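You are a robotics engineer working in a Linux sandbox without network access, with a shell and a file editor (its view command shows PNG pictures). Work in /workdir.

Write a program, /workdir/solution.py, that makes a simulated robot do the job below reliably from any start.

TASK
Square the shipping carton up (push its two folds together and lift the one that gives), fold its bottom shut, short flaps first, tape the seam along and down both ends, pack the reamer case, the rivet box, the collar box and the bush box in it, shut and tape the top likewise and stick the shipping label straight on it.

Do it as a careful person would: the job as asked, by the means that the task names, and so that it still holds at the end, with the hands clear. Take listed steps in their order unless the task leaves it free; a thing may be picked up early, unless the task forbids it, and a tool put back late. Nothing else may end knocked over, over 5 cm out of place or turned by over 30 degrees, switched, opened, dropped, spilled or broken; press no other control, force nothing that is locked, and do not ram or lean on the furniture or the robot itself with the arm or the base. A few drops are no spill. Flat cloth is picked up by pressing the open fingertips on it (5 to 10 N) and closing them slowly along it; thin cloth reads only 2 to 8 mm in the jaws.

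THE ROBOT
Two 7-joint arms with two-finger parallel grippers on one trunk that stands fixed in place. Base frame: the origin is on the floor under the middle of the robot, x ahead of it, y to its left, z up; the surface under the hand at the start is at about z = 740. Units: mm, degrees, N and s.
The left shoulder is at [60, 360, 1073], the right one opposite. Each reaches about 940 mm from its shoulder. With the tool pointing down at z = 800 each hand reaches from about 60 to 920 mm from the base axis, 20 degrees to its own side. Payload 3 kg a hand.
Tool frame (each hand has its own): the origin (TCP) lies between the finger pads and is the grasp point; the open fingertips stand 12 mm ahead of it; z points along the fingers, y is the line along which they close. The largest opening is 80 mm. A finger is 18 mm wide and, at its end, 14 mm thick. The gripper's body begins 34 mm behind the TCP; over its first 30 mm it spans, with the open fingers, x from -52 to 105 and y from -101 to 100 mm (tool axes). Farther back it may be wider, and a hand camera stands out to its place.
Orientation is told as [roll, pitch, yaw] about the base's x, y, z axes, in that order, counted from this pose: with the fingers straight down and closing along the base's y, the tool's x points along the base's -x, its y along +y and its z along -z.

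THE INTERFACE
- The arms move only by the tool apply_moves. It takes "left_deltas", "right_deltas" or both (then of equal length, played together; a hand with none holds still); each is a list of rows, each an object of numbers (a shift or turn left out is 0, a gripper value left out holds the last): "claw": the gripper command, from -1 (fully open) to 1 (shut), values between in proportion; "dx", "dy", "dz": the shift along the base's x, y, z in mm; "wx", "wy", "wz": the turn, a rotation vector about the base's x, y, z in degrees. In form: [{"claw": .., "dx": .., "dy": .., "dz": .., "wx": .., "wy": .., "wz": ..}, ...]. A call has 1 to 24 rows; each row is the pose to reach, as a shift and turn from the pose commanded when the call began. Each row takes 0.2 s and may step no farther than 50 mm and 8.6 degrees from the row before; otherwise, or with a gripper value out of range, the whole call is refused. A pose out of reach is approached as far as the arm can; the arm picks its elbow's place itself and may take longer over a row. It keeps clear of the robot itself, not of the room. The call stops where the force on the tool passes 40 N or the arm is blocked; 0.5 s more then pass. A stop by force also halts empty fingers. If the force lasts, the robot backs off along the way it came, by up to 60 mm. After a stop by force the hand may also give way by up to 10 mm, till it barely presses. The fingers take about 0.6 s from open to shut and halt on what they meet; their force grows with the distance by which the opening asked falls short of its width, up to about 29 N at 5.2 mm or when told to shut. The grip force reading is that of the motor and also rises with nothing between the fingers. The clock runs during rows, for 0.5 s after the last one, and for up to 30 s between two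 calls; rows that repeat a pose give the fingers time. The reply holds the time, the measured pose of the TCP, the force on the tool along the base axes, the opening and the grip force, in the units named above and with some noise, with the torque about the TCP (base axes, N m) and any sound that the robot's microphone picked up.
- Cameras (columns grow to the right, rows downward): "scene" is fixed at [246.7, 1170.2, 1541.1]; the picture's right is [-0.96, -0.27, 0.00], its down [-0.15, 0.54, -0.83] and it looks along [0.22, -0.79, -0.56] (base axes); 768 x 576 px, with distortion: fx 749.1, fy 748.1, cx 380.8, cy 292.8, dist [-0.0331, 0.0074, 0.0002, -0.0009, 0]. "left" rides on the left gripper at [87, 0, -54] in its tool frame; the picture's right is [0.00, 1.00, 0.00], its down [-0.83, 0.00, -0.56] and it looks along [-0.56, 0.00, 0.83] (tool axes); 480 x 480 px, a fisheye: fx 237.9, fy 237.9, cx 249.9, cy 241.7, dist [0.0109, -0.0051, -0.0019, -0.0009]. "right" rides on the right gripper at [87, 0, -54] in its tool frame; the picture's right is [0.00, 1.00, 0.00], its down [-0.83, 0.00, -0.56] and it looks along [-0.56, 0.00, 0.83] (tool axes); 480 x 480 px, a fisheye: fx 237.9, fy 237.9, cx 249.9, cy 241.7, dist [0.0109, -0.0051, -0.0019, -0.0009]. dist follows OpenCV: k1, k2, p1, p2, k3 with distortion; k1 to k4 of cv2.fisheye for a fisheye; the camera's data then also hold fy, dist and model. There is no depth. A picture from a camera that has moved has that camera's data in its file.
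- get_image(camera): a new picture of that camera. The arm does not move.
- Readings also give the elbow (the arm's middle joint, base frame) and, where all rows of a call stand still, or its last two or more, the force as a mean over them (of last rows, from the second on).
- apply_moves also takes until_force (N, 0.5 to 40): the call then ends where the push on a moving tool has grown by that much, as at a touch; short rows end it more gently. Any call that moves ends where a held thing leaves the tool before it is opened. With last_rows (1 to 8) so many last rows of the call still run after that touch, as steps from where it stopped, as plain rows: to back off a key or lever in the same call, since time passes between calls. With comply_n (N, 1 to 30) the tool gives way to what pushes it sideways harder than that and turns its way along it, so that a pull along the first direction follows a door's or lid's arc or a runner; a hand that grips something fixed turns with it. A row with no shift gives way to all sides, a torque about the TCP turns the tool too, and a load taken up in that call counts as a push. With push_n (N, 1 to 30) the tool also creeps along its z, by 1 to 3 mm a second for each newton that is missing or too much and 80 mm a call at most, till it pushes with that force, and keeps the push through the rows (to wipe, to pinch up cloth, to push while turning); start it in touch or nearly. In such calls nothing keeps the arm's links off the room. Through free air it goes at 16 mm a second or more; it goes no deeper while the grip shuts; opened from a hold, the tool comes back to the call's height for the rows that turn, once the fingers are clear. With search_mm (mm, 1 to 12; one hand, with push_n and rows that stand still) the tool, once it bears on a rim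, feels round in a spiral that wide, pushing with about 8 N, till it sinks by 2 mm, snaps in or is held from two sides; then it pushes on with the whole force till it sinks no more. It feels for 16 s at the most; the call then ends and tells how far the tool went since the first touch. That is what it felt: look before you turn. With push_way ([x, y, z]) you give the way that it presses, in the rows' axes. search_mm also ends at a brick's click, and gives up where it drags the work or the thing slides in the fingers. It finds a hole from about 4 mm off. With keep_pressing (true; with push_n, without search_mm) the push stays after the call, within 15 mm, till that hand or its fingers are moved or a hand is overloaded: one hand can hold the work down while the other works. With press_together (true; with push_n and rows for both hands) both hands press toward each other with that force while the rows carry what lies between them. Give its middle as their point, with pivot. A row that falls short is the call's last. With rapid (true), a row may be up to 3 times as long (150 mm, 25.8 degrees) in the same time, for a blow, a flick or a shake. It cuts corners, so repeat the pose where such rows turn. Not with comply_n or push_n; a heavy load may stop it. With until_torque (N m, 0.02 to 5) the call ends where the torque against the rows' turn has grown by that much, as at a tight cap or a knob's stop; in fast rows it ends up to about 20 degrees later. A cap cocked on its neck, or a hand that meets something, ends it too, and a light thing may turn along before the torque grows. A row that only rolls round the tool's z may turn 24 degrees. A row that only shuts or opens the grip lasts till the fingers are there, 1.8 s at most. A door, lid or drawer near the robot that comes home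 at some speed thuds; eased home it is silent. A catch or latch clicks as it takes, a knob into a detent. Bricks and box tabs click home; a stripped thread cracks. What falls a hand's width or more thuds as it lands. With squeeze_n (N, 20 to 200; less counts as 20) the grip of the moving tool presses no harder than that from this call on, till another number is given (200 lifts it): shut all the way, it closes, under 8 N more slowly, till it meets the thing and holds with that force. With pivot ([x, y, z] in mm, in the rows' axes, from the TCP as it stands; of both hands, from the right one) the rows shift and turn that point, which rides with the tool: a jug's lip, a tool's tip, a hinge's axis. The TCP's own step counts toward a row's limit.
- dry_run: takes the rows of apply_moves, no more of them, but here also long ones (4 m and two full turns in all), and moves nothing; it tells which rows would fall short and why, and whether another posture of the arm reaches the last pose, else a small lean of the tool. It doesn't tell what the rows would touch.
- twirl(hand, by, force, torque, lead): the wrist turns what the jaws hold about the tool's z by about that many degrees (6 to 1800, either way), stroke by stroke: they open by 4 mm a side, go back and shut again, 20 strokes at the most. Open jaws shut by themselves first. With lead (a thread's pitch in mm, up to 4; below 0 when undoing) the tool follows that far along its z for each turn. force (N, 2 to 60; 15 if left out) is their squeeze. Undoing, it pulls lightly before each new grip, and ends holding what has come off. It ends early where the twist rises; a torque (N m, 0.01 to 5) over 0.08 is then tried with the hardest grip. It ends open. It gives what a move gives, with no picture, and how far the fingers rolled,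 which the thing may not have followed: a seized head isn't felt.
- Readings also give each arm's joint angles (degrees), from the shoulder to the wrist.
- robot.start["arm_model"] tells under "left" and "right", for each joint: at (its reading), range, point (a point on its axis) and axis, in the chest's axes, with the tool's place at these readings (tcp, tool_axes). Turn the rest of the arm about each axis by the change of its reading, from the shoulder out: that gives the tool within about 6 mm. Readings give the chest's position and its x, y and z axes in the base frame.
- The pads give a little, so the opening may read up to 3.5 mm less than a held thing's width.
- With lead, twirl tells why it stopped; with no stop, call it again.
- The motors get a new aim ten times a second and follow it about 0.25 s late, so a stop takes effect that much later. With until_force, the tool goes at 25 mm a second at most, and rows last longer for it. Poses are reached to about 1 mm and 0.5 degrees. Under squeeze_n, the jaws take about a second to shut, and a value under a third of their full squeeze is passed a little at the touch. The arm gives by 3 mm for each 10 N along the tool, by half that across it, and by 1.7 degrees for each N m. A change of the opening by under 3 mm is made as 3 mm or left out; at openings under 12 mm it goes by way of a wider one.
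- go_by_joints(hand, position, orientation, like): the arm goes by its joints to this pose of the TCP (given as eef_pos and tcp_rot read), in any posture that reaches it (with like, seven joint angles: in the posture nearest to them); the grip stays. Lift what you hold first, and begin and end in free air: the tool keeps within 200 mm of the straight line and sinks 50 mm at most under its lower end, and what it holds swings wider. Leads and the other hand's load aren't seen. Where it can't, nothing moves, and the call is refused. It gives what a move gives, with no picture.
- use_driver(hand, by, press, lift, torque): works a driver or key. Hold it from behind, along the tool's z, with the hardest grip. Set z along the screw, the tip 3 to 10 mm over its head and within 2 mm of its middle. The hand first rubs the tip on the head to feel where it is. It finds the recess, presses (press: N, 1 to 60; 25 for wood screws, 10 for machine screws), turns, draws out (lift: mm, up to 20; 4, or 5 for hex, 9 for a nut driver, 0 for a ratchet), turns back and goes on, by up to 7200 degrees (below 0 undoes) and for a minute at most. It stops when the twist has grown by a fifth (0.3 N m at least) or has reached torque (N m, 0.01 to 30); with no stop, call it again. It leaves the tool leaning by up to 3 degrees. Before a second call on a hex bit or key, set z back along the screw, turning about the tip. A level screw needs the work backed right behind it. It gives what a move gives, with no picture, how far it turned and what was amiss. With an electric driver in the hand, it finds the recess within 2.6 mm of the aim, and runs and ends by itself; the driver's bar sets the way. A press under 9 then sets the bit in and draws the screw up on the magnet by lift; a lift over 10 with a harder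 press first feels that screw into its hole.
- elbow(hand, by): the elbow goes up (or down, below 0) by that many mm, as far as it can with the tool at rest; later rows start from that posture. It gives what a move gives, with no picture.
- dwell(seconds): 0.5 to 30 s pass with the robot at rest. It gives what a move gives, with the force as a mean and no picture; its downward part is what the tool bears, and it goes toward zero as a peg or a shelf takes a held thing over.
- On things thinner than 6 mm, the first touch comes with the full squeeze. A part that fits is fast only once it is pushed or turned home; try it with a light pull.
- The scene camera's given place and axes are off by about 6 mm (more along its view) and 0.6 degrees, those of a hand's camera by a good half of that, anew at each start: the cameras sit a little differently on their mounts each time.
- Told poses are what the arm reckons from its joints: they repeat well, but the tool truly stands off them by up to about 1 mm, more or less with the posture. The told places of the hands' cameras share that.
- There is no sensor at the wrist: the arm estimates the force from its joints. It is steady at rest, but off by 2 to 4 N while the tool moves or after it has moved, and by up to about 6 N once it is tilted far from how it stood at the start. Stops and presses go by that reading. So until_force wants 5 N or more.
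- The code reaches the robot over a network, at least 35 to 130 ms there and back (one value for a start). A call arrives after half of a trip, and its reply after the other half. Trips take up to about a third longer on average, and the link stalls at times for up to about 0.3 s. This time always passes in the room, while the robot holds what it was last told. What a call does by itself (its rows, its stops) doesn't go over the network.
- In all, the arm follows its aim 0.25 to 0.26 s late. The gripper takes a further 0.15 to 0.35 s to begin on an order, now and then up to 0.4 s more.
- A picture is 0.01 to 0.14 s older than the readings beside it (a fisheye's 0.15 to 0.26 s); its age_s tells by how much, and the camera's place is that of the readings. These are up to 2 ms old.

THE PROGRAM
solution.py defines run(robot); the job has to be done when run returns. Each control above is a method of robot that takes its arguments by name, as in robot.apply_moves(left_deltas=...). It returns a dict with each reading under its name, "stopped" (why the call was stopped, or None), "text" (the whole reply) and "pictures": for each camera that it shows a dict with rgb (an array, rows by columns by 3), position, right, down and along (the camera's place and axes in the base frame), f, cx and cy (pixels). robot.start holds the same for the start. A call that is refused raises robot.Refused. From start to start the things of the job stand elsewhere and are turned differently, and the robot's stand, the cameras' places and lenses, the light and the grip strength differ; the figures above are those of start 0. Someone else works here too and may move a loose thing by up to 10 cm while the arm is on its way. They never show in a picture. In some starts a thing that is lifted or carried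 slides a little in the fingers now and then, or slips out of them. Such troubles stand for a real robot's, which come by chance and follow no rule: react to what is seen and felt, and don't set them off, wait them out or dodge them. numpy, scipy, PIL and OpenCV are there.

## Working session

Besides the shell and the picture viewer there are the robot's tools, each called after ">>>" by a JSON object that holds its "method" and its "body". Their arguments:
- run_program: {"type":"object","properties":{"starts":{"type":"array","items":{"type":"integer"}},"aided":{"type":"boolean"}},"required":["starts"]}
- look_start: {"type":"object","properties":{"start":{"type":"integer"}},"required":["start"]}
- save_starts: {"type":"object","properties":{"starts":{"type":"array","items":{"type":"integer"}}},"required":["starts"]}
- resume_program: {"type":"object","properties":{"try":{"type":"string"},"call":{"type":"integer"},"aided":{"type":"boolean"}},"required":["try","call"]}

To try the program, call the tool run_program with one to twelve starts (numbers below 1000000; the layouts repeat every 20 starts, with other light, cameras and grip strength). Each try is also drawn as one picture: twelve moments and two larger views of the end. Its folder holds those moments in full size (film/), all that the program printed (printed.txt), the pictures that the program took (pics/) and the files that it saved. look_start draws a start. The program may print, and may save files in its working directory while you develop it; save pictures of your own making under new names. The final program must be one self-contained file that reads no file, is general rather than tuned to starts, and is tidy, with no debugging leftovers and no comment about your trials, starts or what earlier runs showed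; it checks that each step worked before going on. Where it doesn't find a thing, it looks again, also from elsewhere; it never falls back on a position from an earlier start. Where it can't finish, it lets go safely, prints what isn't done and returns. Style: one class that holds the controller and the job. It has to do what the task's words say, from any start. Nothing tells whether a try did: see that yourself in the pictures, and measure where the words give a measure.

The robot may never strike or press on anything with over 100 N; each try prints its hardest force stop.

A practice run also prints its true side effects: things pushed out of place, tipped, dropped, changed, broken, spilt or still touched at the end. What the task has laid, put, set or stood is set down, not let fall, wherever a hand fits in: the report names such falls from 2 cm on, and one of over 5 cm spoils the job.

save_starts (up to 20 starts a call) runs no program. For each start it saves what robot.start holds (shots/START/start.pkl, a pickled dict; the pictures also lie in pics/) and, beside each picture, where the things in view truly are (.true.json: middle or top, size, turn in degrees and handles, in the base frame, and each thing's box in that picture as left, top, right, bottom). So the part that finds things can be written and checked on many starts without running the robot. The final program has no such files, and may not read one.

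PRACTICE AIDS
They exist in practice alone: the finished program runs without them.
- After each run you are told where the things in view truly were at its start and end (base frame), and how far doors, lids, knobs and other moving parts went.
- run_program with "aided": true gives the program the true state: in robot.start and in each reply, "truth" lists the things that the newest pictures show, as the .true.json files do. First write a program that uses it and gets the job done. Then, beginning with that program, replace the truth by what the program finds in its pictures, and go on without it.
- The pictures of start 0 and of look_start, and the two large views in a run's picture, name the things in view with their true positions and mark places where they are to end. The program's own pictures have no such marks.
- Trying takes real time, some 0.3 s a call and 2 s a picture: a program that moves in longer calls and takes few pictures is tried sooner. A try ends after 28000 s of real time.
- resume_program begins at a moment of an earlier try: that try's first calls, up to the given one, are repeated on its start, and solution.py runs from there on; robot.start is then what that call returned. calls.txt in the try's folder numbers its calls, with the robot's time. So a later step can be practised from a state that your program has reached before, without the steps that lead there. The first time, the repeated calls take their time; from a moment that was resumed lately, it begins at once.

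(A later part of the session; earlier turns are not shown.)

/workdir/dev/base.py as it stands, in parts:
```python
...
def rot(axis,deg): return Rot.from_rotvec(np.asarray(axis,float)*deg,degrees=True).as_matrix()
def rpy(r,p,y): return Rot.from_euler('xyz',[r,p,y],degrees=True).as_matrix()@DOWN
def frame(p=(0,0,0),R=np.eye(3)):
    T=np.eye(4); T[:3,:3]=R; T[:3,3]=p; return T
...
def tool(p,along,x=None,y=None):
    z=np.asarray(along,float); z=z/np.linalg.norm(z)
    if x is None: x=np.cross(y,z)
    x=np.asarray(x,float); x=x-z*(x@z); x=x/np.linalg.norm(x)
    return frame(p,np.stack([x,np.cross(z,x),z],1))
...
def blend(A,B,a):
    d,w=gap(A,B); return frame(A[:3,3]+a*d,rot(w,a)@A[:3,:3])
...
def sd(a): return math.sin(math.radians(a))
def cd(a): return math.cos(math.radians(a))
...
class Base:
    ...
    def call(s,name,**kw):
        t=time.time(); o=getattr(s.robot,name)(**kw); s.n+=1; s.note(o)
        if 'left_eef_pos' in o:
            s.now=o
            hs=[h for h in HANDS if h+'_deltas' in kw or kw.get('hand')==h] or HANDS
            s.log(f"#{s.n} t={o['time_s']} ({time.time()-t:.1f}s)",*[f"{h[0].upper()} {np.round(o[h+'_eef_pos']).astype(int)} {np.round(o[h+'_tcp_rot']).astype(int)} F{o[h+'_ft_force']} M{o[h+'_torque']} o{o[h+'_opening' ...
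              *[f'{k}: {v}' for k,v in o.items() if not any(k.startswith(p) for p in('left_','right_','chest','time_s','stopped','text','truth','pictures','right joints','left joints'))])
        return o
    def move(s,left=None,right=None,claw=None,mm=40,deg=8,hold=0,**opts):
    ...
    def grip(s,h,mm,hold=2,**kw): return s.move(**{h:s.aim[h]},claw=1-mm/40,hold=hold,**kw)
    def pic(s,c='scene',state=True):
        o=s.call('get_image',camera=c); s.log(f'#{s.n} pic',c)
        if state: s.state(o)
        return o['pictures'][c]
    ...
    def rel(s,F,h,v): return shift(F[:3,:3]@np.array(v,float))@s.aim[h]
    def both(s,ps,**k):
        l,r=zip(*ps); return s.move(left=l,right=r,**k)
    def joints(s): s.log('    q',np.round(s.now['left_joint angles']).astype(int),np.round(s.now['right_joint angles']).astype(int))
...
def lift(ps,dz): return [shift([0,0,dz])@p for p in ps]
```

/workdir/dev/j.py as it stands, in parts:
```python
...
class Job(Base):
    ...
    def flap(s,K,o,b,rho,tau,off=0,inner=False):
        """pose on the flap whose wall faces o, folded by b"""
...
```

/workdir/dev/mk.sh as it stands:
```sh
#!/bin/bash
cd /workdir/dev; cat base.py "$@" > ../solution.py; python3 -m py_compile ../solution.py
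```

```bash
cd /workdir/dev; cat > t.py <<'EOF'
@guard
def run(s):
    K=frame([504,-42,866],rot(Z,-90))
    s.both([(s.rel(K,'left',[-30,0,60]),s.rel(K,'right',[30,0,60])),(frame([500,260,1060],rpy(0,0,-90)),frame([560,-150,1060],rpy(0,0,90)))])
    G=lambda K,dz: K@tool([0,76.5,113+dz],-Z,x=X)
    s.move(right=[G(K,50),G(K,0)],claw=0); s.grip('right',0,hold=4)
    K2=frame([510,-20,866],rot(Z,-180))
    s.move(right=[G(blend(K,K2,a),1) for a in np.linspace(0,1,13)],mm=20,hold=1); s.pic('scene')
    s.grip('right',30); s.move(right=G(K2,50)); K=K2; s.joints(); s.pic('scene')
    LONG=lambda *a,**k: [s.flap(K,o,*a,**k) for o in(-Y,Y)]
    s.both([lift(LONG(0,55,35,-40,True),60),lift(LONG(0,55,35,6,True),35),LONG(0,55,35,6,True)],claw=-.5); s.pic('scene'); s.joints()
    s.both([LONG(b,55,35,0,True) for b in np.linspace(0,-90,10)],hold=15); s.pic('left'); s.joints()
    s.both([LONG(b,55,35,0,True) for b in np.linspace(-90,-30,4)]+[lift(LONG(-30,55,35,-20,True),50),lift(LONG(-30,55,35,-80,True),80)]); s.pic('scene')
    def S(e,b,pre=0):
        o=X*e; u=Z*cd(b)-o*sd(b); n=o*cd(b)+Z*sd(b); h=o*105+Z*47
        p=h+75*u+n*min(3,1.5+b/10) if b<=90 else h+56*u+3*n-14*o
        if b<=90: p=p+o*5*(b/90)
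        return K@tool(p+Z*(12-pre),-Z,x=Y)
    for e in(-1,1):
        s.move(right=[S(e,0,-40),S(e,0,-5)],claw=1)
        s.move(right=[S(e,0,2)]+[S(e,b,3) for b in (5,10,20,30)],mm=4); s.pic('scene')
        s.move(right=[S(e,b,1) for b in np.linspace(40,110,8)],hold=1); s.pic('right')
        for b in (120,130,138,146):
            st=s.move(right=S(e,b),mm=4,hold=1,until_force=15); s.pic('right')
            if st: break
        s.call('dwell',seconds=8)
        s.move(right=[S(e,b) for b in np.linspace(b-10,70,5)]+[S(e,70,-80)]); s.pic('scene'); s.pic('right')
EOF
./mk.sh j.py t.py
```

```text
(no output)
```

>>> {"method": "resume_program", "body": {"try": "014_start16", "call": 26, "aided": true}}

```text
start 16: the program ran to its end; ended at 125 s after 39 calls; force stops 1, the hardest at 46 N; side effects: stores carton right bottom is still touched; picture: runs/021_start16/film.png
truly, at the start (base frame, mm): shipping carton middle [502.0, -30.0, 742.0], turned -90.0 degrees; reamer case middle [722.0, -3.0, 752.0], turned -104.0 degrees; shipping carton inside top [457.0, -30.0, 818.0], turned -90.0 degrees; rivet box middle [564.0, 312.0, 758.0], turned -18.0 degrees; collar box middle [654.0, 226.0, 758.0], turned -5.0 degrees; bush box middle [416.0, 327.0, 757.0], turned -97.0 degrees; shipping label middle [727.0, -385.0, 815.0], turned -90.0 degrees; shipping carton back top flap middle [591.0, -180.0, 751.0], turned to 0.0 degrees (shut 90.0, open 0.0); label feeder middle [753.0, -385.0, 777.0], turned -90.0 degrees; shipping carton back wall middle [502.0, -180.0, 751.0], turned to 178.0 degrees (shut 90.0, open 0.0); red tray middle [647.0, 600.0, 757.0], turned -90.0 degrees; red tape gun middle [511.0, -475.0, 769.0], turned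 0.0 degrees; green tray middle [442.0, 603.0, 757.0], turned -90.0 degrees; shipping carton back bottom flap middle [413.0, -180.0, 751.0], turned to 0.0 degrees (shut 90.0, open 0.0); shipping carton front top flap middle [591.0, -30.0, 742.0], turned to 0.0 degrees (shut 90.0, open 0.0); leaflet middle [881.0, -35.0, 873.0], turned -90.0 degrees
truly, at the end (base frame, mm): shipping carton middle [610.0, 56.0, 866.0], turned 180.0 degrees; reamer case middle [732.0, -4.0, 752.0], turned -96.0 degrees; shipping carton inside top [609.0, -21.0, 911.0], turned 180.0 degrees; rivet box middle [564.0, 312.0, 758.0], turned -18.0 degrees; collar box middle [654.0, 226.0, 758.0], turned -5.0 degrees; bush box middle [416.0, 327.0, 757.0], turned -97.0 degrees; shipping label middle [727.0, -385.0, 815.0], turned -90.0 degrees; shipping carton right bottom flap middle [501.0, -20.0, 951.0], turned to 9.1 degrees (shut 90.0, open 0.0); shipping carton right wall middle [495.0, -19.0, 866.0], turned to 84.4 degrees (shut 90.0, open 0.0); shipping carton front bottom flap middle [610.0, 85.0, 942.0], turned to -50.0 degrees (shut 90.0, open 0.0); shipping carton back bottom flap middle [594.0, -126.0, 941.0], turned to -50.5 degrees (shut 90.0, open 0.0); shipping carton back wall middle [594.0, -97.0, 866.0], turned to 95.6 degrees (shut 90.0, open 0.0); shipping carton right top flap middle [495.0, -19.0, 781.0], turned to 0.1 degrees (shut 90.0, open 0.0); shipping carton left bottom flap middle [671.0, -17.0, 921.0], turned to 78.6 degrees (shut 90.0, open 0.0); shipping carton back top flap middle [594.0, -98.0, 778.0], turned to -1.3 degrees (shut 90.0, open 0.0); shipping carton front top flap middle [610.0, 55.0, 778.0], turned to 1.4 degrees (shut 90.0, open 0.0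)
truly, parts that move: shipping carton back top flap turns from 90 (shut) to 0 (open) degrees: 0 at the start, -1.4 to 1.5 on the way, -1.3 at the end; shipping carton back wall turns from 90 (shut) to 0 (open) degrees: 178 at the start, 90.7 to 178 on the way, 95.6 at the end; shipping carton back bottom flap turns from 90 (shut) to 0 (open) degrees: 0 at the start, -90.4 to 0.1 on the way, -50.5 at the end; shipping carton front top flap turns from 90 (shut) to 0 (open) degrees: 0 at the start, -0.1 to 1.5 on the way, 1.4 at the end; shipping carton right wall turns from 90 (shut) to 0 (open) degrees: 89.3 at the start, 84.4 to 89.3 on the way, 84.4 at the end; shipping carton left wall turns from 90 (shut) to 0 (open) degrees: 89.3 at the start, 86.1 to 89.3 on the way, 86.1 at the end; shipping carton left bottom flap turns from 90 (shut) to 0 (open) degrees: 0 at the start, 0 to 131.7 on the way, 78.6 at the end; shipping carton right bottom flap turns from 90 (shut) to 0 (open) degrees: -0 at the start, -0 to 9.1 on the way, 9.1 at the end
```

```bash
cd /workdir; ./lg
```

```text
#1 t=71.0 (1.5s) L [500 260 1060] [0 0 -90] F[1.9, -0.4, 1.4] o60.0 R [559 -150 1060] [0 0 90] F[-1.5, 0.1, -0.9] o60.0 
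#2 t=72.6 (0.9s) R [581 -42 979] [0 0 90] F[0.3, 1.0, -0.1] o40.0 
#3 t=74.6 (2.0s) R [581 -42 979] [0 0 90] F[-0.3, 0.9, -0.3] o3.2 
#4 t=78.0 (5.3s) R [510 -97 980] [0 0 0] F[0.0, 0.2, -1.1] o3.2 
 Bt=0.2 Bw=92.1 carton [515.0, 57.0, 867.0] yaw -180.0 tilt 90 fbf=0.0 ftf=0.6 lbf=0.0 ltf=0.0 lw=87.9 rbf=-0.0 rtf=0.1 rw=87.9
#6 t=79.7 (1.0s) R [510 -97 980] [0 0 0] F[0.1, 0.1, -0.5] o30.2 
#7 t=80.7 (0.5s) R [510 -97 1029] [0 0 0] F[-0.6, 0.0, -1.1] o30.2 
 q [-86 52 112 134 -48 79 -40] [120 32 -96 125 36 64 4]
 Bt=0.2 Bw=92.4 carton [515.0, 57.0, 866.0] yaw -180.0 tilt 90 fbf=0.0 ftf=0.6 lbf=0.0 ltf=0.0 lw=87.6 rbf=-0.0 rtf=0.1 rw=87.6
#9 t=84.3 (1.9s) L [509 38 994] [0 -35 -90] F[0.6, -0.1, 0.7] o60.0 R [510 -77 995] [0 -35 90] F[-0.2, 0.4, 0.2] o60.2 
 Bb=-0.6 Bt=0.2 Bw=92.4 carton [515.0, 57.0, 866.0] yaw -180.0 tilt 90 fbf=0.0 ftf=0.6 lbf=0.0 ltf=0.0 lw=87.6 rbf=-0.0 rtf=0.1 rw=87.6
 q [-57 62 89 133 -53 38 -28] [136 2 -110 136 54 42 -105]
#11 t=89.8 (4.2s) L [510 110 934] [0 -35 -90] F[-0.2, 0.4, 5.5] o60.2 R [510 -150 934] [0 -35 90] F[1.1, -0.2, 3.2] o60.3 
#12 t=90.6 (1.1s) L [510 110 934] [0 -35 -90] F[-0.2, 0.5, 5.5] o60.2 R [510 -150 934] [0 -35 90] F[1.0, -0.2, 3.2] o60.3 
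 Bb=-90.4 Bt=0.4 Bw=91.9 carton [515.0, 57.0, 866.0] yaw -180.0 tilt 90 fbf=-89.6 ftf=0.4 lbf=0.0 ltf=0.0 lw=88.1 rbf=-0.0 rtf=0.1 rw=88.1
 q [-66 66 83 139 -57 36 -35] [134 -6 -115 141 52 36 -115]
#14 t=93.0 (2.0s) L [510 146 1015] [0 -35 -90] F[0.5, 0.1, 0.5] o60.0 R [510 -186 1014] [0 -35 90] F[-0.1, 0.9, -1.2] o60.2 
 Bb=-50.8 Bt=0.5 Bw=92.5 carton [515.0, 57.0, 866.0] yaw -180.0 tilt 90 fbf=-50.4 ftf=0.4 lbf=0.0 lw=87.5 rbf=-0.0 rw=87.5
#16 t=95.1 (1.3s) R [616 -18 1006] [0 0 90] F[0.1, 0.0, -0.2] o0.0 
#17 t=98.5 (2.2s) R [581 -20 992] [0 0 90] F[0.0, 1.3, 7.3] o0.0 
 Bb=-50.8 Bt=1.0 Bw=92.5 carton [515.0, 56.0, 866.0] yaw -180.0 tilt 90 fbf=-50.3 ftf=-0.1 lbf=27.8 ltf=0.0 lw=87.5 rbf=-0.0 rw=87.5
#19 t=101.0 (1.7s) R [547 -20 908] [0 0 90] F[-0.1, -0.1, 2.7] o0.0 
 Bb=-50.7 Bw=92.5 carton [521.0, 54.0, 866.0] yaw -180.0 tilt 90 fbf=-50.2 ftf=0.4 lbf=105.9 ltf=0.0 lw=87.5 rbf=-0.0 rw=87.5
#21 t=102.6 (1.0s) R [551 -20 901] [0 0 90] F[-0.5, -0.2, 3.0] o0.0 
 Bb=-50.7 Bw=92.6 carton [522.0, 54.0, 866.0] yaw -180.0 tilt 90 fbf=-50.2 ftf=0.5 lbf=113.1 ltf=0.0 lw=87.4 rbf=-0.0 rw=87.4
#23 t=104.1 (1.0s) R [556 -20 892] [0 0 90] F[-1.8, -0.8, 2.3] o0.0 
 Bb=-50.7 Bt=1.2 Bw=92.8 carton [524.0, 54.0, 866.0] yaw -180.0 tilt 90 fbf=-50.2 ftf=0.6 lbf=121.2 ltf=0.0 lw=87.2 rw=87.2
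#25 t=105.4 (0.9s) R [561 -20 887] [0 0 90] F[0.3, -0.1, 3.2] o0.0 
 Bb=-50.7 Bt=0.8 Bw=92.9 carton [526.0, 54.0, 866.0] yaw -180.0 tilt 90 fbf=-50.2 ftf=0.8 lbf=126.6 ltf=0.0 lw=87.1 rw=87.1
#27 t=106.7 (0.9s) R [567 -20 882] [0 0 90] F[-0.1, 1.0, 1.6] o0.0 
 Bb=-51.5 Bt=0.9 Bw=93.4 carton [528.0, 54.0, 866.0] yaw -180.0 tilt 90 fbf=-50.2 ftf=0.8 lbf=131.7 ltf=0.0 lw=86.6 rw=86.6
#29 t=115.4 (5.6s) L [510 146 1015] [0 -35 -90] F[1.1, 0.3, -0.6] o60.0 R [567 -20 882] [0 0 90] F[-0.5, 1.1, 2.0] o0.0 
#30 t=117.4 (2.0s) R [549 -20 1033] [0 0 90] F[-0.4, -0.8, -1.3] o0.0 
 Bb=-50.8 Bw=92.6 carton [528.0, 54.0, 866.0] yaw 180.0 tilt 90 fbf=-50.1 ftf=0.8 lbf=79.2 ltf=0.0 lw=87.4 rbf=-0.0 rw=87.4
 Bb=-50.8 Bw=92.6 carton [528.0, 54.0, 866.0] yaw 180.0 tilt 90 fbf=-50.1 ftf=0.8 lbf=79.2 ltf=0.0 lw=87.4 rbf=-0.0 rw=87.4
#33 t=119.2 (0.9s) R [403 -20 1006] [0 0 90] F[-0.3, -0.1, 0.1] o0.0 
#34 t=122.7 (2.0s) R [438 -20 989] [0 0 90] F[-1.0, -0.6, 0.8] o0.0 
 Bb=-50.6 Bt=0.6 Bw=93.9 carton [562.0, 54.0, 866.0] yaw -179.0 tilt 90 fbf=-50.0 ftf=1.2 lbf=78.9 rbf=1.8 rtf=0.1 rw=86.1
#36 t=124.7 (1.3s) R [479 -16 954] [-2 0 90] F[-0.7, 0.2, 3.9] o0.0 stopped in row 7 (right hand): the force on the tool passed its limit at 46 N (the readings are from after the stop); the commanded pose is now the measured one stops so far: 1, the hardest at 46 N
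HALT stopped in row 7 (right hand): the force on the tool passed its limit at 46 N (the readings are from after the stop); the commanded pose is now the measured one
 q [-76 67 97 139 -49 48 -38] [145 -32 -102 126 -41 53 -22]
 Bb=-50.5 Bt=-1.3 Bw=95.6 carton [610.0, 56.0, 866.0] yaw 180.0 tilt 90 fbf=-50.0 ftf=1.4 lbf=78.6 rbf=9.1 rtf=0.1 rw=84.4
 Bb=-50.5 Bt=-1.3 Bw=95.6 carton [610.0, 56.0, 866.0] yaw 180.0 tilt 90 fbf=-50.0 ftf=1.4 lbf=78.6 rbf=9.1 rtf=0.1 rw=84.4
 Bb=-50.5 Bt=-1.3 Bw=95.6 carton [610.0, 56.0, 866.0] yaw 180.0 tilt 90 fbf=-50.0 ftf=1.4 lbf=78.6 rbf=9.1 rtf=0.1 rw=84.4
```

```bash
cd /workdir/dev; sed -n 38,42p ../runs/021_start16/calls.txt; cat >> j.py <<'EOF'
    def brace(s,K,dz,out=0):
        z=np.array([0,sd(55),-cd(55)]); x=np.array([0,-cd(55),-sd(55)])
        return K@tool(np.array([0,-81-out,51+dz])-9*x-12*z,z,x=x)
    def shortflap(s,K,e,b,off=0,dz=0,y=0):
        o=X*e; u=Z*cd(b)-o*sd(b); n=o*cd(b)+Z*sd(b)
        edge=14 if b<=90 else -14; rho=60 if b<=90 else 32
        if b>90: edge,rho=-14,46
        p=o*105+Z*47+rho*u+(3+off)*n+edge*o
        return K@tool(p+Z*(12+dz)+Y*y,-Z,x=Y)
    def fold(s,K):
        s.move(left=[s.brace(K,70,20),s.brace(K,15)],right=s.shortflap(K,-1,0,12,60),claw={'left':-1,'right':1})
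        s.move(left=s.brace(K,-2),mm=5,hold=1); s.pic('scene'); s.joints()
        for e in(-1,1):
            s.move(right=[s.shortflap(K,e,0,12,40),s.shortflap(K,e,0,12)])
            s.move(right=[s.shortflap(K,e,b) for b in(0,10,20,30,42,54,66,78,90,100,112)],hold=8,left=s.aim['left']); s.pic('right')
            s.move(right=[s.shortflap(K,e,b) for b in(90,70,50)]+[s.shortflap(K,e,50,0,60)]); s.pic('scene')
        H=lambda z,y=45: K@tool([0,y,z+12],-Z,x=Y)
        s.move(right=H(120,30),claw=-1,hold=2)
        s.move(right=[H(85,30),H(50,40),H(44)],mm=10,hold=1); s.pic('right'); s.pic('scene')
        F=lambda o,b,off=0: s.flap(K,o,b,62,50,off)
        s.move(left=[s.brace(K,30,10),s.brace(K,80,70),F(-Y,-55,45),F(-Y,-55,8)]); s.pic('scene')
        s.move(left=[F(-Y,b) for b in np.linspace(-50,10,7)],right=s.aim['right'],hold=1); s.pic('scene')
        s.move(left=[F(-Y,b) for b in np.linspace(20,60,5)],right=s.aim['right'],hold=1); s.pic('scene'); s.joints()
        s.move(right=[H(90,50),H(130,130),lift([F(Y,-55,45)],50)[0],F(Y,-55,45),F(Y,-55,8)]); s.pic('scene')
        s.move(left=[F(-Y,b) for b in np.linspace(60,95,5)],hold=1); s.pic('scene')
        s.move(right=[F(Y,b) for b in np.linspace(-50,95,15)],left=s.aim['left'],hold=1); s.pic('scene'); s.joints()
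        s.call('dwell',seconds=4)
        s.both([(F(-Y,b),F(Y,b)) for b in(80,65,50,35)]+[(F(-Y,35,60),F(Y,35,60))]); s.pic('scene'); s.pic('left'); s.pic('right')
EOF
cat > t.py <<'EOF'
@guard
def run(s):
    s.fold(frame([511.7,-19.5,866],rot(Z,-180)))
EOF
./mk.sh j.py t.py
```

```text
38 90.6 s apply_moves
39 90.7 s get_image
40 93.0 s apply_moves
41 93.2 s get_image
42 95.1 s apply_moves
```

>>> {"method": "resume_program", "body": {"try": "021_start16", "call": 41, "aided": true}}

```text
start 16: the program ran to its end; ended at 101 s after 8 calls; force stops 1, the hardest at 57 N; side effects: stores carton left bottom is still touched; stores carton front bottom is still touched; picture: runs/022_start16/film.png
truly, at the start (base frame, mm): shipping carton middle [502.0, -30.0, 742.0], turned -90.0 degrees; reamer case middle [722.0, -3.0, 752.0], turned -104.0 degrees; shipping carton inside top [457.0, -30.0, 818.0], turned -90.0 degrees; rivet box middle [564.0, 312.0, 758.0], turned -18.0 degrees; collar box middle [654.0, 226.0, 758.0], turned -5.0 degrees; bush box middle [416.0, 327.0, 757.0], turned -97.0 degrees; shipping label middle [727.0, -385.0, 815.0], turned -90.0 degrees; shipping carton back top flap middle [591.0, -180.0, 751.0], turned to 0.0 degrees (shut 90.0, open 0.0); label feeder middle [753.0, -385.0, 777.0], turned -90.0 degrees; shipping carton back wall middle [502.0, -180.0, 751.0], turned to 178.0 degrees (shut 90.0, open 0.0); red tray middle [647.0, 600.0, 757.0], turned -90.0 degrees; red tape gun middle [511.0, -475.0, 769.0], turned 0.0 degrees; green tray middle [442.0, 603.0, 757.0], turned -90.0 degrees; shipping carton back bottom flap middle [413.0, -180.0, 751.0], turned to 0.0 degrees (shut 90.0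, open 0.0); shipping carton front top flap middle [591.0, -30.0, 742.0], turned to 0.0 degrees (shut 90.0, open 0.0); leaflet middle [881.0, -35.0, 873.0], turned -90.0 degrees
truly, at the end (base frame, mm): shipping carton middle [503.0, 85.0, 866.0], turned 175.0 degrees; reamer case middle [722.0, -3.0, 752.0], turned -104.0 degrees; shipping carton inside top [497.0, 8.0, 911.0], turned 175.0 degrees; collar box middle [654.0, 226.0, 758.0], turned -5.0 degrees; shipping label middle [727.0, -385.0, 815.0], turned -90.0 degrees; shipping carton left bottom flap middle [561.0, 15.0, 951.0], turned to 4.5 degrees (shut 90.0, open 0.0); shipping carton front bottom flap middle [506.0, 118.0, 936.0], turned to -60.3 degrees (shut 90.0, open 0.0); shipping carton left wall middle [563.0, 14.0, 866.0], turned to 57.1 degrees (shut 90.0, open 0.0); shipping carton front top flap middle [503.0, 81.0, 778.0], turned to 4.9 degrees (shut 90.0, open 0.0); shipping carton back wall middle [411.0, -37.0, 866.0], turned to 122.9 degrees (shut 90.0, open 0.0); shipping carton right bottom flap middle [351.0, 34.0, 951.0], turned to -0.0 degrees (shut 90.0, open 0.0); shipping carton left top flap middle [564.0, 13.0, 781.0], turned to -1.4 degrees (shut 90.0, open 0.0); shipping carton back bottom flap middle [409.0, -67.0, 942.0], turned to -50.2 degrees (shut 90.0, open 0.0); shipping carton right wall middle [351.0, 34.0, 866.0], turned to 57.1 degrees (shut 90.0, open 0.0); shipping carton back top flap middle [411.0, -37.0, 778.0], turned to 1.2 degrees (shut 90.0, open 0.0); shipping carton right top flap middle [351.0, 34.0, 781.0], turned to 0.1 degrees (shut 90.0, open 0.0)
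truly, parts that move: shipping carton back top flap turns from 90 (shut) to 0 (open) degrees: 0 at the start, 0 to 1.2 on the way, 1.2 at the end; shipping carton back wall turns from 90 (shut) to 0 (open) degrees: 178 at the start, 90.7 to 178 on the way, 122.9 at the end; shipping carton back bottom flap turns from 90 (shut) to 0 (open) degrees: 0 at the start, -90.4 to 0.1 on the way, -50.2 at the end; shipping carton front top flap turns from 90 (shut) to 0 (open) degrees: 0 at the start, 0 to 4.9 on the way, 4.9 at the end; shipping carton right wall turns from 90 (shut) to 0 (open) degrees: 89.3 at the start, 57.1 to 89.3 on the way, 57.1 at the end; shipping carton left wall turns from 90 (shut) to 0 (open) degrees: 89.3 at the start, 57.1 to 89.3 on the way, 57.1 at the end; shipping carton left bottom flap turns from 90 (shut) to 0 (open) degrees: 0 at the start, 0 to 4.5 on the way, 4.5 at the end; shipping carton right bottom flap turns from 90 (shut) to 0 (open) degrees: -0 at the start, -0 to -0 on the way, -0 at the end
```

```bash
cd /workdir; ./lg
```

```text
#1 t=95.4 (1.4s) L [513 67 946] [0 -55 -90] F[-0.7, 0.6, 1.0] o80.0 R [646 -20 1045] [0 0 90] F[-0.4, 0.4, -0.9] o0.0 
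#2 t=97.0 (1.1s) L [512 66 929] [0 -55 -90] F[0.0, 0.1, 2.2] o80.0 
 Bb=-50.5 Bt=0.5 Bw=92.6 carton [515.0, 68.0, 866.0] yaw -180.0 tilt 85 fbf=-57.4 ftf=0.2 lbf=0.0 ltf=0.0 lw=87.4 rbf=-0.0 rtf=0.1 rw=87.4
 q [-63 80 76 138 -58 23 -42] [164 -40 -117 87 -37 75 -40]
#4 t=98.1 (0.7s) R [646 -19 985] [0 0 90] F[0.3, 0.7, 0.4] o0.0 
#5 t=100.7 (2.1s) L [512 67 930] [1 -54 -91] F[-0.2, 0.5, 2.4] o80.0 R [574 -16 954] [1 -1 90] F[0.9, -0.2, 4.5] o9.9 stopped in row 10 (right hand): the force on the tool passed its limit at 57 N (the readings are from after the stop); the commanded pose is now the measured one stops so far: 1, the hardest at 57 N
HALT stopped in row 10 (right hand): the force on the tool passed its limit at 57 N (the readings are from after the stop); the commanded pose is now the measured one
 q [-63 79 76 138 -58 23 -42] [155 -42 -112 108 -43 62 -30]
 Bb=-50.2 Bt=1.2 Bw=122.9 carton [503.0, 85.0, 866.0] yaw 175.0 tilt 90 fbf=-60.3 ftf=4.9 lbf=4.5 ltf=-1.4 lw=57.1 rbf=-0.0 rtf=0.1 rw=57.1
 Bb=-50.2 Bt=1.2 Bw=122.9 carton [503.0, 85.0, 866.0] yaw 175.0 tilt 90 fbf=-60.3 ftf=4.9 lbf=4.5 ltf=-1.4 lw=57.1 rbf=-0.0 rtf=0.1 rw=57.1
 Bb=-50.2 Bt=1.2 Bw=122.9 carton [503.0, 85.0, 866.0] yaw 175.0 tilt 90 fbf=-60.3 ftf=4.9 lbf=4.5 ltf=-1.4 lw=57.1 rbf=-0.0 rtf=0.1 rw=57.1
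```

```bash
cd /workdir; ls; ls runs; cat mk.sh lg; cat dev/base.py
```

```text
__pycache__
dev
lg
pics
runs
shots
solution.py
start0
002_start16
003_start16
004_start16
005_start16
006_start16
007_start16
008_start16
009_start16
010_start16
011_start16
012_start16
013_start16
014_start16
015_start16
016_start16
017_start16
018_start16
019_start16
020_start16
021_start16
022_start16
#!/bin/bash
d=$(ls -d /workdir/runs/${1}* | tail -1); grep -v pic $d/log.txt | sed 's/M\[[^]]*\]//g; s/  */ /g; s/\[ /[/g' | cut -c1-${2:-330}
import math, time, os, pickle
import numpy as np, cv2
from scipy.spatial.transform import Rotation as Rot
np.set_printoptions(precision=1,suppress=True,linewidth=200)
DOWN=np.diag([-1.,1,-1])
X,Y,Z=np.eye(3)
TABLE=740.
def rot(axis,deg): return Rot.from_rotvec(np.asarray(axis,float)*deg,degrees=True).as_matrix()
def rpy(r,p,y): return Rot.from_euler('xyz',[r,p,y],degrees=True).as_matrix()@DOWN
def frame(p=(0,0,0),R=np.eye(3)):
    T=np.eye(4); T[:3,:3]=R; T[:3,3]=p; return T
def shift(v): return frame(v)
def turn(axis,deg,about=(0,0,0)):
    R=rot(axis,deg); a=np.asarray(about,float); return frame(a-R@a,R)
def at(T,p): return np.asarray(p,float)@T[:3,:3].T+T[:3,3]
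def tool(p,along,x=None,y=None):
    z=np.asarray(along,float); z=z/np.linalg.norm(z)
    if x is None: x=np.cross(y,z)
    x=np.asarray(x,float); x=x-z*(x@z); x=x/np.linalg.norm(x)
    return frame(p,np.stack([x,np.cross(z,x),z],1))
def gap(A,B): return B[:3,3]-A[:3,3], Rot.from_matrix(B[:3,:3]@A[:3,:3].T).as_rotvec(degrees=True)
def blend(A,B,a):
    d,w=gap(A,B); return frame(A[:3,3]+a*d,rot(w,a)@A[:3,:3])
inv=np.linalg.inv
def sd(a): return math.sin(math.radians(a))
def cd(a): return math.cos(math.radians(a))
HANDS=('left','right')
class Halt(Exception): pass
class Base:
    def __init__(s,robot):
        s.robot=robot; s.now=robot.start; s.aim={h:s.pose(h) for h in HANDS}; s.f=open('log.txt','a'); s.n=0; s.T={}
        s.note(robot.start)
    def log(s,*a): print(*a,file=s.f,flush=True)
    def note(s,o):
        for t in o.get('truth') or []: s.T[t['name'].replace('shipping carton ','')]=t
    def pose(s,h): return frame(s.now[h+'_eef_pos'],rpy(*s.now[h+'_tcp_rot']))
    def force(s,h): return np.array(s.now[h+'_ft_force'])
    def call(s,name,**kw):
        t=time.time(); o=getattr(s.robot,name)(**kw); s.n+=1; s.note(o)
        if 'left_eef_pos' in o:
            s.now=o
            hs=[h for h in HANDS if h+'_deltas' in kw or kw.get('hand')==h] or HANDS
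            s.log(f"#{s.n} t={o['time_s']} ({time.time()-t:.1f}s)",*[f"{h[0].upper()} {np.round(o[h+'_eef_pos']).astype(int)} {np.round(o[h+'_tcp_rot']).astype(int)} F{o[h+'_ft_force']} M{o[h+'_torque']} o{o[h+'_opening']}" for h in hs],o['stopped'] or '',
              *[f'{k}: {v}' for k,v in o.items() if not any(k.startswith(p) for p in('left_','right_','chest','time_s','stopped','text','truth','pictures','right joints','left joints'))])
        return o
    def move(s,left=None,right=None,claw=None,mm=40,deg=8,hold=0,**opts):
        paths={h:[p] if isinstance(p,np.ndarray) else list(p) for h,p in(('left',left),('right',right)) if p is not None}
        n=max(map(len,paths.values())); rows={h:[] for h in paths}; prev={h:s.aim[h] for h in paths}
        for i in range(n):
            goal={h:p[min(i,len(p)-1)] for h,p in paths.items()}
            k=max([1]+[math.ceil(max(np.linalg.norm(d)/mm,np.linalg.norm(w)/deg)-1e-6) for d,w in(gap(prev[h],goal[h]) for h in paths)])
            for h in paths: rows[h]+=[blend(prev[h],goal[h],(j+1)/k) for j in range(k)]
            prev=goal
        for h in paths: rows[h]+=[rows[h][-1]]*hold
        n=len(rows[h])
        for i in range(0,n,24):
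            kw=dict(opts)
            for h in paths:
                out=[]
                for P in rows[h][i:i+24]:
                    d,w=gap(s.aim[h],P); r=dict(zip(('dx','dy','dz','wx','wy','wz'),map(float,(*d,*w))))
                    c=claw.get(h) if isinstance(claw,dict) else claw
                    if c is not None: r['claw']=float(c)
                    out.append(r)
                kw[h+'_deltas']=out
            o=s.call('apply_moves',**kw)
            for h in paths:
                s.aim[h]=rows[h][min(i+24,n)-1]
                d,w=gap(s.aim[h],s.pose(h))
                if o['stopped'] or 'push_n' in opts or (f'{h} hand out of reach' in o['text'] and np.linalg.norm(d)>6+.6*np.linalg.norm(s.force(h))):
                    s.aim[h]=s.pose(h)
                    if not o['stopped'] and 'push_n' not in opts:
                        s.log('   SHORT',h,d,w); raise Halt('short')
            if o['stopped']:
                if not any(k.startswith('until') for k in opts): raise Halt(o['stopped'])
                return o['stopped']
    def grip(s,h,mm,hold=2,**kw): return s.move(**{h:s.aim[h]},claw=1-mm/40,hold=hold,**kw)
    def pic(s,c='scene',state=True):
        o=s.call('get_image',camera=c); s.log(f'#{s.n} pic',c)
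        if state: s.state(o)
        return o['pictures'][c]
    def state(s,o):
        out=[]
        for t in o.get('truth') or []:
            n=t['name']
            if n=='shipping carton': out.insert(0,f"carton {t['centre']} yaw {t['yaw']} tilt {t['tilt']}")
            elif 'now' in t: out.append(''.join(w[0] for w in n.split()[2:]).replace('bbf','Bb').replace('btf','Bt').replace('bw','Bw')+f"={t['now']:.1f}")
            elif 'gun' in n: out.append(f"gun {t['centre']} {t['yaw']} {t['tilt']}")
        s.log('    ',' '.join(sorted(out)))
    def rel(s,F,h,v): return shift(F[:3,:3]@np.array(v,float))@s.aim[h]
    def both(s,ps,**k):
        l,r=zip(*ps); return s.move(left=l,right=r,**k)
    def joints(s): s.log('    q',np.round(s.now['left_joint angles']).astype(int),np.round(s.now['right_joint angles']).astype(int))
def guard(job):
    def run(robot):
        s=Job(robot)
        try: job(s)
        except Halt as e:
            s.log('HALT',e); s.joints(); s.pic('scene'); s.pic('left'); s.pic('right')
    return run
def lift(ps,dz): return [shift([0,0,dz])@p for p in ps]cat: mk.sh: No such file or directory
```

```bash
cd /workdir; cat dev/j.py; echo ------; cat dev/t.py; echo ------; cat dev/s4.py
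```

```text
def poke(p,n,up,alpha):
    n=np.asarray(n,float); up=np.asarray(up,float)
    z=-(n*cd(alpha)+up*sd(alpha)); x=n*sd(alpha)-up*cd(alpha)
    return tool(np.asarray(p,float)-12*z+9*x,z,x=x)
class Job(Base):
    def flip(s,K,size,hp,yp,r0,to,yaw,opening=60,alpha=45):
        """K: centre frame, x across the pinch, z up; size: (y,z) half extents"""
        def hands(T,off):
            up=np.array([0,sd(r0),cd(r0)])
            return [T@poke([e*(108+off),yp,hp],[e,0,0],up,alpha) for e in(-1,1)]
        s.both([hands(K,30)],claw=1-opening/40)
        s.both([hands(K,3)],mm=10)
        s.both([hands(K,-4)],mm=2,hold=2)
        path=[]
        for a in range(0,91,6):
            hz=size[1]*cd(a)+size[0]*sd(a); p=K[:3,3]+(np.array([*to,0])-K[:3,3])*a/90; p[2]=TABLE+hz+10
            path.append(frame(p,rot(Z,yaw*a/90)@K[:3,:3])@turn(X,-a))
        s.both([hands(T,-4) for T in path],mm=15,hold=1)
        E=shift([0,0,-9.5])@path[-1]
        s.both([hands(E,-4)],mm=4,hold=1)
        s.both([hands(E,30)],mm=8); s.joints()
    def flap(s,K,o,b,rho,tau,off=0,inner=False):
        """pose on the flap whose wall faces o, folded by b"""
        o=np.array(o,float); hinge=o*(105 if o[0] else 75)+Z*(47 if o[0] else 51)
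        u=Z*cd(b)-o*sd(b); n=o*cd(b)+Z*sd(b); x=o*cd(tau)-Z*sd(tau); z=-(o*sd(tau)+Z*cd(tau))
        if inner:
            if b+tau>0: p=hinge+75*u-off*x+(75-rho)*z-9*x
            elif b+tau>-90: p=hinge+rho*u-off*n-9*x
            else: p=hinge+(rho-18)*u-off*n+9*x
        elif b+tau<0: p=hinge+75*u+3*n+off*x+(75-rho)*z+9*x
        elif b+tau<90: p=hinge+rho*u+(3+off)*n+9*x
        else: p=hinge+(rho-18)*u+(3+off)*n-9*x
        return K@tool(p-12*z,z,x=x)
    def tube(s,z=866):
        s.pic('scene')
        w=[s.T[n]['centre'] for n in('left wall','right wall')]
        d=np.subtract(w[1],w[0]); return frame([*np.mean(w,0)[:2],z],rot(Z,math.degrees(math.atan2(d[1],d[0]))))
    def brace(s,K,dz,out=0):
        z=np.array([0,sd(55),-cd(55)]); x=np.array([0,-cd(55),-sd(55)])
        return K@tool(np.array([0,-81-out,51+dz])-9*x-12*z,z,x=x)
    def shortflap(s,K,e,b,off=0,dz=0,y=0):
        o=X*e; u=Z*cd(b)-o*sd(b); n=o*cd(b)+Z*sd(b)
        edge=14 if b<=90 else -14; rho=60 if b<=90 else 32
        if b>90: edge,rho=-14,46
        p=o*105+Z*47+rho*u+(3+off)*n+edge*o
        return K@tool(p+Z*(12+dz)+Y*y,-Z,x=Y)
    def fold(s,K):
        s.move(left=[s.brace(K,70,20),s.brace(K,15)],right=s.shortflap(K,-1,0,12,60),claw={'left':-1,'right':1})
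        s.move(left=s.brace(K,-2),mm=5,hold=1); s.pic('scene'); s.joints()
        for e in(-1,1):
            s.move(right=[s.shortflap(K,e,0,12,40),s.shortflap(K,e,0,12)])
            s.move(right=[s.shortflap(K,e,b) for b in(0,10,20,30,42,54,66,78,90,100,112)],hold=8,left=s.aim['left']); s.pic('right')
            s.move(right=[s.shortflap(K,e,b) for b in(90,70,50)]+[s.shortflap(K,e,50,0,60)]); s.pic('scene')
        H=lambda z,y=45: K@tool([0,y,z+12],-Z,x=Y)
        s.move(right=H(120,30),claw=-1,hold=2)
        s.move(right=[H(85,30),H(50,40),H(44)],mm=10,hold=1); s.pic('right'); s.pic('scene')
        F=lambda o,b,off=0: s.flap(K,o,b,62,50,off)
        s.move(left=[s.brace(K,30,10),s.brace(K,80,70),F(-Y,-55,45),F(-Y,-55,8)]); s.pic('scene')
        s.move(left=[F(-Y,b) for b in np.linspace(-50,10,7)],right=s.aim['right'],hold=1); s.pic('scene')
        s.move(left=[F(-Y,b) for b in np.linspace(20,60,5)],right=s.aim['right'],hold=1); s.pic('scene'); s.joints()
        s.move(right=[H(90,50),H(130,130),lift([F(Y,-55,45)],50)[0],F(Y,-55,45),F(Y,-55,8)]); s.pic('scene')
        s.move(left=[F(-Y,b) for b in np.linspace(60,95,5)],hold=1); s.pic('scene')
        s.move(right=[F(Y,b) for b in np.linspace(-50,95,15)],left=s.aim['left'],hold=1); s.pic('scene'); s.joints()
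        s.call('dwell',seconds=4)
        s.both([(F(-Y,b),F(Y,b)) for b in(80,65,50,35)]+[(F(-Y,35,60),F(Y,35,60))]); s.pic('scene'); s.pic('left'); s.pic('right')
------
@guard
def run(s):
    s.fold(frame([511.7,-19.5,866],rot(Z,-180)))
------
def poke(p,n,up,alpha):
    n=np.asarray(n,float); up=np.asarray(up,float)
    z=-(n*cd(alpha)+up*sd(alpha)); x=n*sd(alpha)-up*cd(alpha)
    return tool(np.asarray(p,float)-12*z+9*x,z,x=x)
def ortho(n,alpha): return alpha
class Job(Base):
    def pair(s,F,th,ph,d,tl,tr=0):
        zb=3*max(cd(ph),cd(th-ph)); B=np.array([105,0,zb])
        A=B+210*np.array([-cd(ph),0,sd(ph)]); C=B+150*np.array([cd(th-ph),0,sd(th-ph)])
        n=(C-A)/np.linalg.norm(C-A)
        ol=3*max(sd(ph+tl),sd(th-ph-tl)); orr=3*max(sd(th-ph+tr),sd(ph-tr))
        l=shift(A+d*n)@turn(Y,-tl)@tool([-9-ol,0,11],-Z,x=-X)
        r=shift(C-d*n)@turn(Y,tr)@tool([9+orr,0,11-5*min(1,th/30)*(th>ph)],-Z,x=X)
        low=l[2,3]-12*cd(tl)-9*sd(tl)
        if low<1.5: l=shift([0,0,1.5-low])@l
        return F@l,F@r
    def go(s,F,ps,**k):
        l,r=zip(*[s.pair(F,*p) for p in ps]); return s.move(left=l,right=r,**k)
    def square(s,F,over=131):
        L=lambda x,z: F@tool([x,0,z],-Z,x=-X)
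        R=lambda x,z: F@tool([x,0,z],-Z,x=X)
        s.move(left=[L(-125,150),L(-125,30)],right=[R(275,150),R(275,30)],claw=-.5)
        s.move(left=L(-125,14),right=R(275,14),mm=8)
        s.move(left=L(-114,14),right=R(264,14),mm=4)
        s.go(F,[(0,0,11,0)],mm=2,hold=2)
        s.go(F,[(3,3,11,0),(7,7,11,0),(14,14,6,0),(22,22,3,0)],mm=3)
        PH=lambda t: float(np.interp(t,[22,40,60,90,110,130,150,165],[22,28,30,39,48,62,74,82]))
        P=lambda t,p,d=2: (t,p,d,min(42,max(0,t-p-47)),max(0,p-47))
        s.go(F,[(30,26,3,0),(40,28,3,0),(50,29,3,0)],mm=8)
        s.go(F,[P(t,PH(t),1.5) for t in np.linspace(60,over,10)],mm=12,hold=1); s.pic('right'); s.call('dwell',seconds=3); s.call('dwell',seconds=17)
        s.go(F,[P(t,PH(t),1.5) for t in np.linspace(over,104,6)]+[P(t,p) for t,p in zip(np.linspace(104,88,5),np.linspace(PH(104),4,5))],mm=15,hold=1); s.pic('right')
        s.move(right=s.rel(F,'right',[55,0,-5]),mm=8)
        s.move(left=s.rel(F,'left',[-25,0,0]),mm=6,hold=1); s.pic('right')
    def rel(s,F,h,v): return shift(F[:3,:3]@np.array(v,float))@s.aim[h]
    def flip(s,K,size,hp,yp,r0,th=90,opening=60,alpha=45,to=(0,0)):
        """K: centre frame, x across the pinch, z up; size: (y,z) half extents"""
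        def hands(T,off):
            up=np.array([0,sd(r0),cd(r0)])
            return [T@poke([e*(108+off),yp,hp],[e,0,0],up,alpha) for e in(-1,1)]
        def skew(th,off):
            u=np.array([cd(th),0,sd(th)]); n=np.array([sd(th),0,-cd(th)])
            up=np.array([0,sd(r0),cd(r0)])
            return [K@shift([(hp+75)*cd(th),0,(hp+75)*(sd(th)-1)])@poke([e*(108+off),yp,hp],[e,0,0],up,alpha) for e in(-1,1)]
        l,r=skew(th,35); s.move(left=l,right=r,claw=1-opening/40)
        l,r=skew(th,14); s.move(left=l,right=r,mm=10)
        l,r=zip(*[skew(t,o) for t,o in zip(np.linspace(th,90,5),np.linspace(8,0,5))],hands(K,-4)); s.move(left=l,right=r,mm=4,hold=2); s.pic('left')
        path=[]
        for a in range(0,91,6):
            hz=size[1]*cd(a)+size[0]*sd(a)
            path.append(shift([to[0]*a/90,to[1]*a/90,hz+10-size[1]])@K@turn(X,-a))
        l,r=zip(*[hands(T,-4) for T in path]); s.move(left=l,right=r,mm=15,hold=1); s.pic('scene')
        E=shift([0,0,-9.5])@path[-1]
        l,r=hands(E,-4); s.move(left=l,right=r,mm=4,hold=1)
        l,r=hands(E,30); s.move(left=l,right=r,mm=8,hold=1); s.pic('scene'); s.pic('left')
def run(robot):
    s=Job(robot); c=s.T['shipping carton']
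    F=frame([*c['centre'][:2],TABLE],rot(Z,c['yaw']))
    s.square(F)
    c=s.T['shipping carton']
    K=frame([*c['centre'][:2],TABLE+78],rot(Z,c['yaw']))
    s.flip(K,(126,78),25,0,-45,s.T['left wall']['now'])
```

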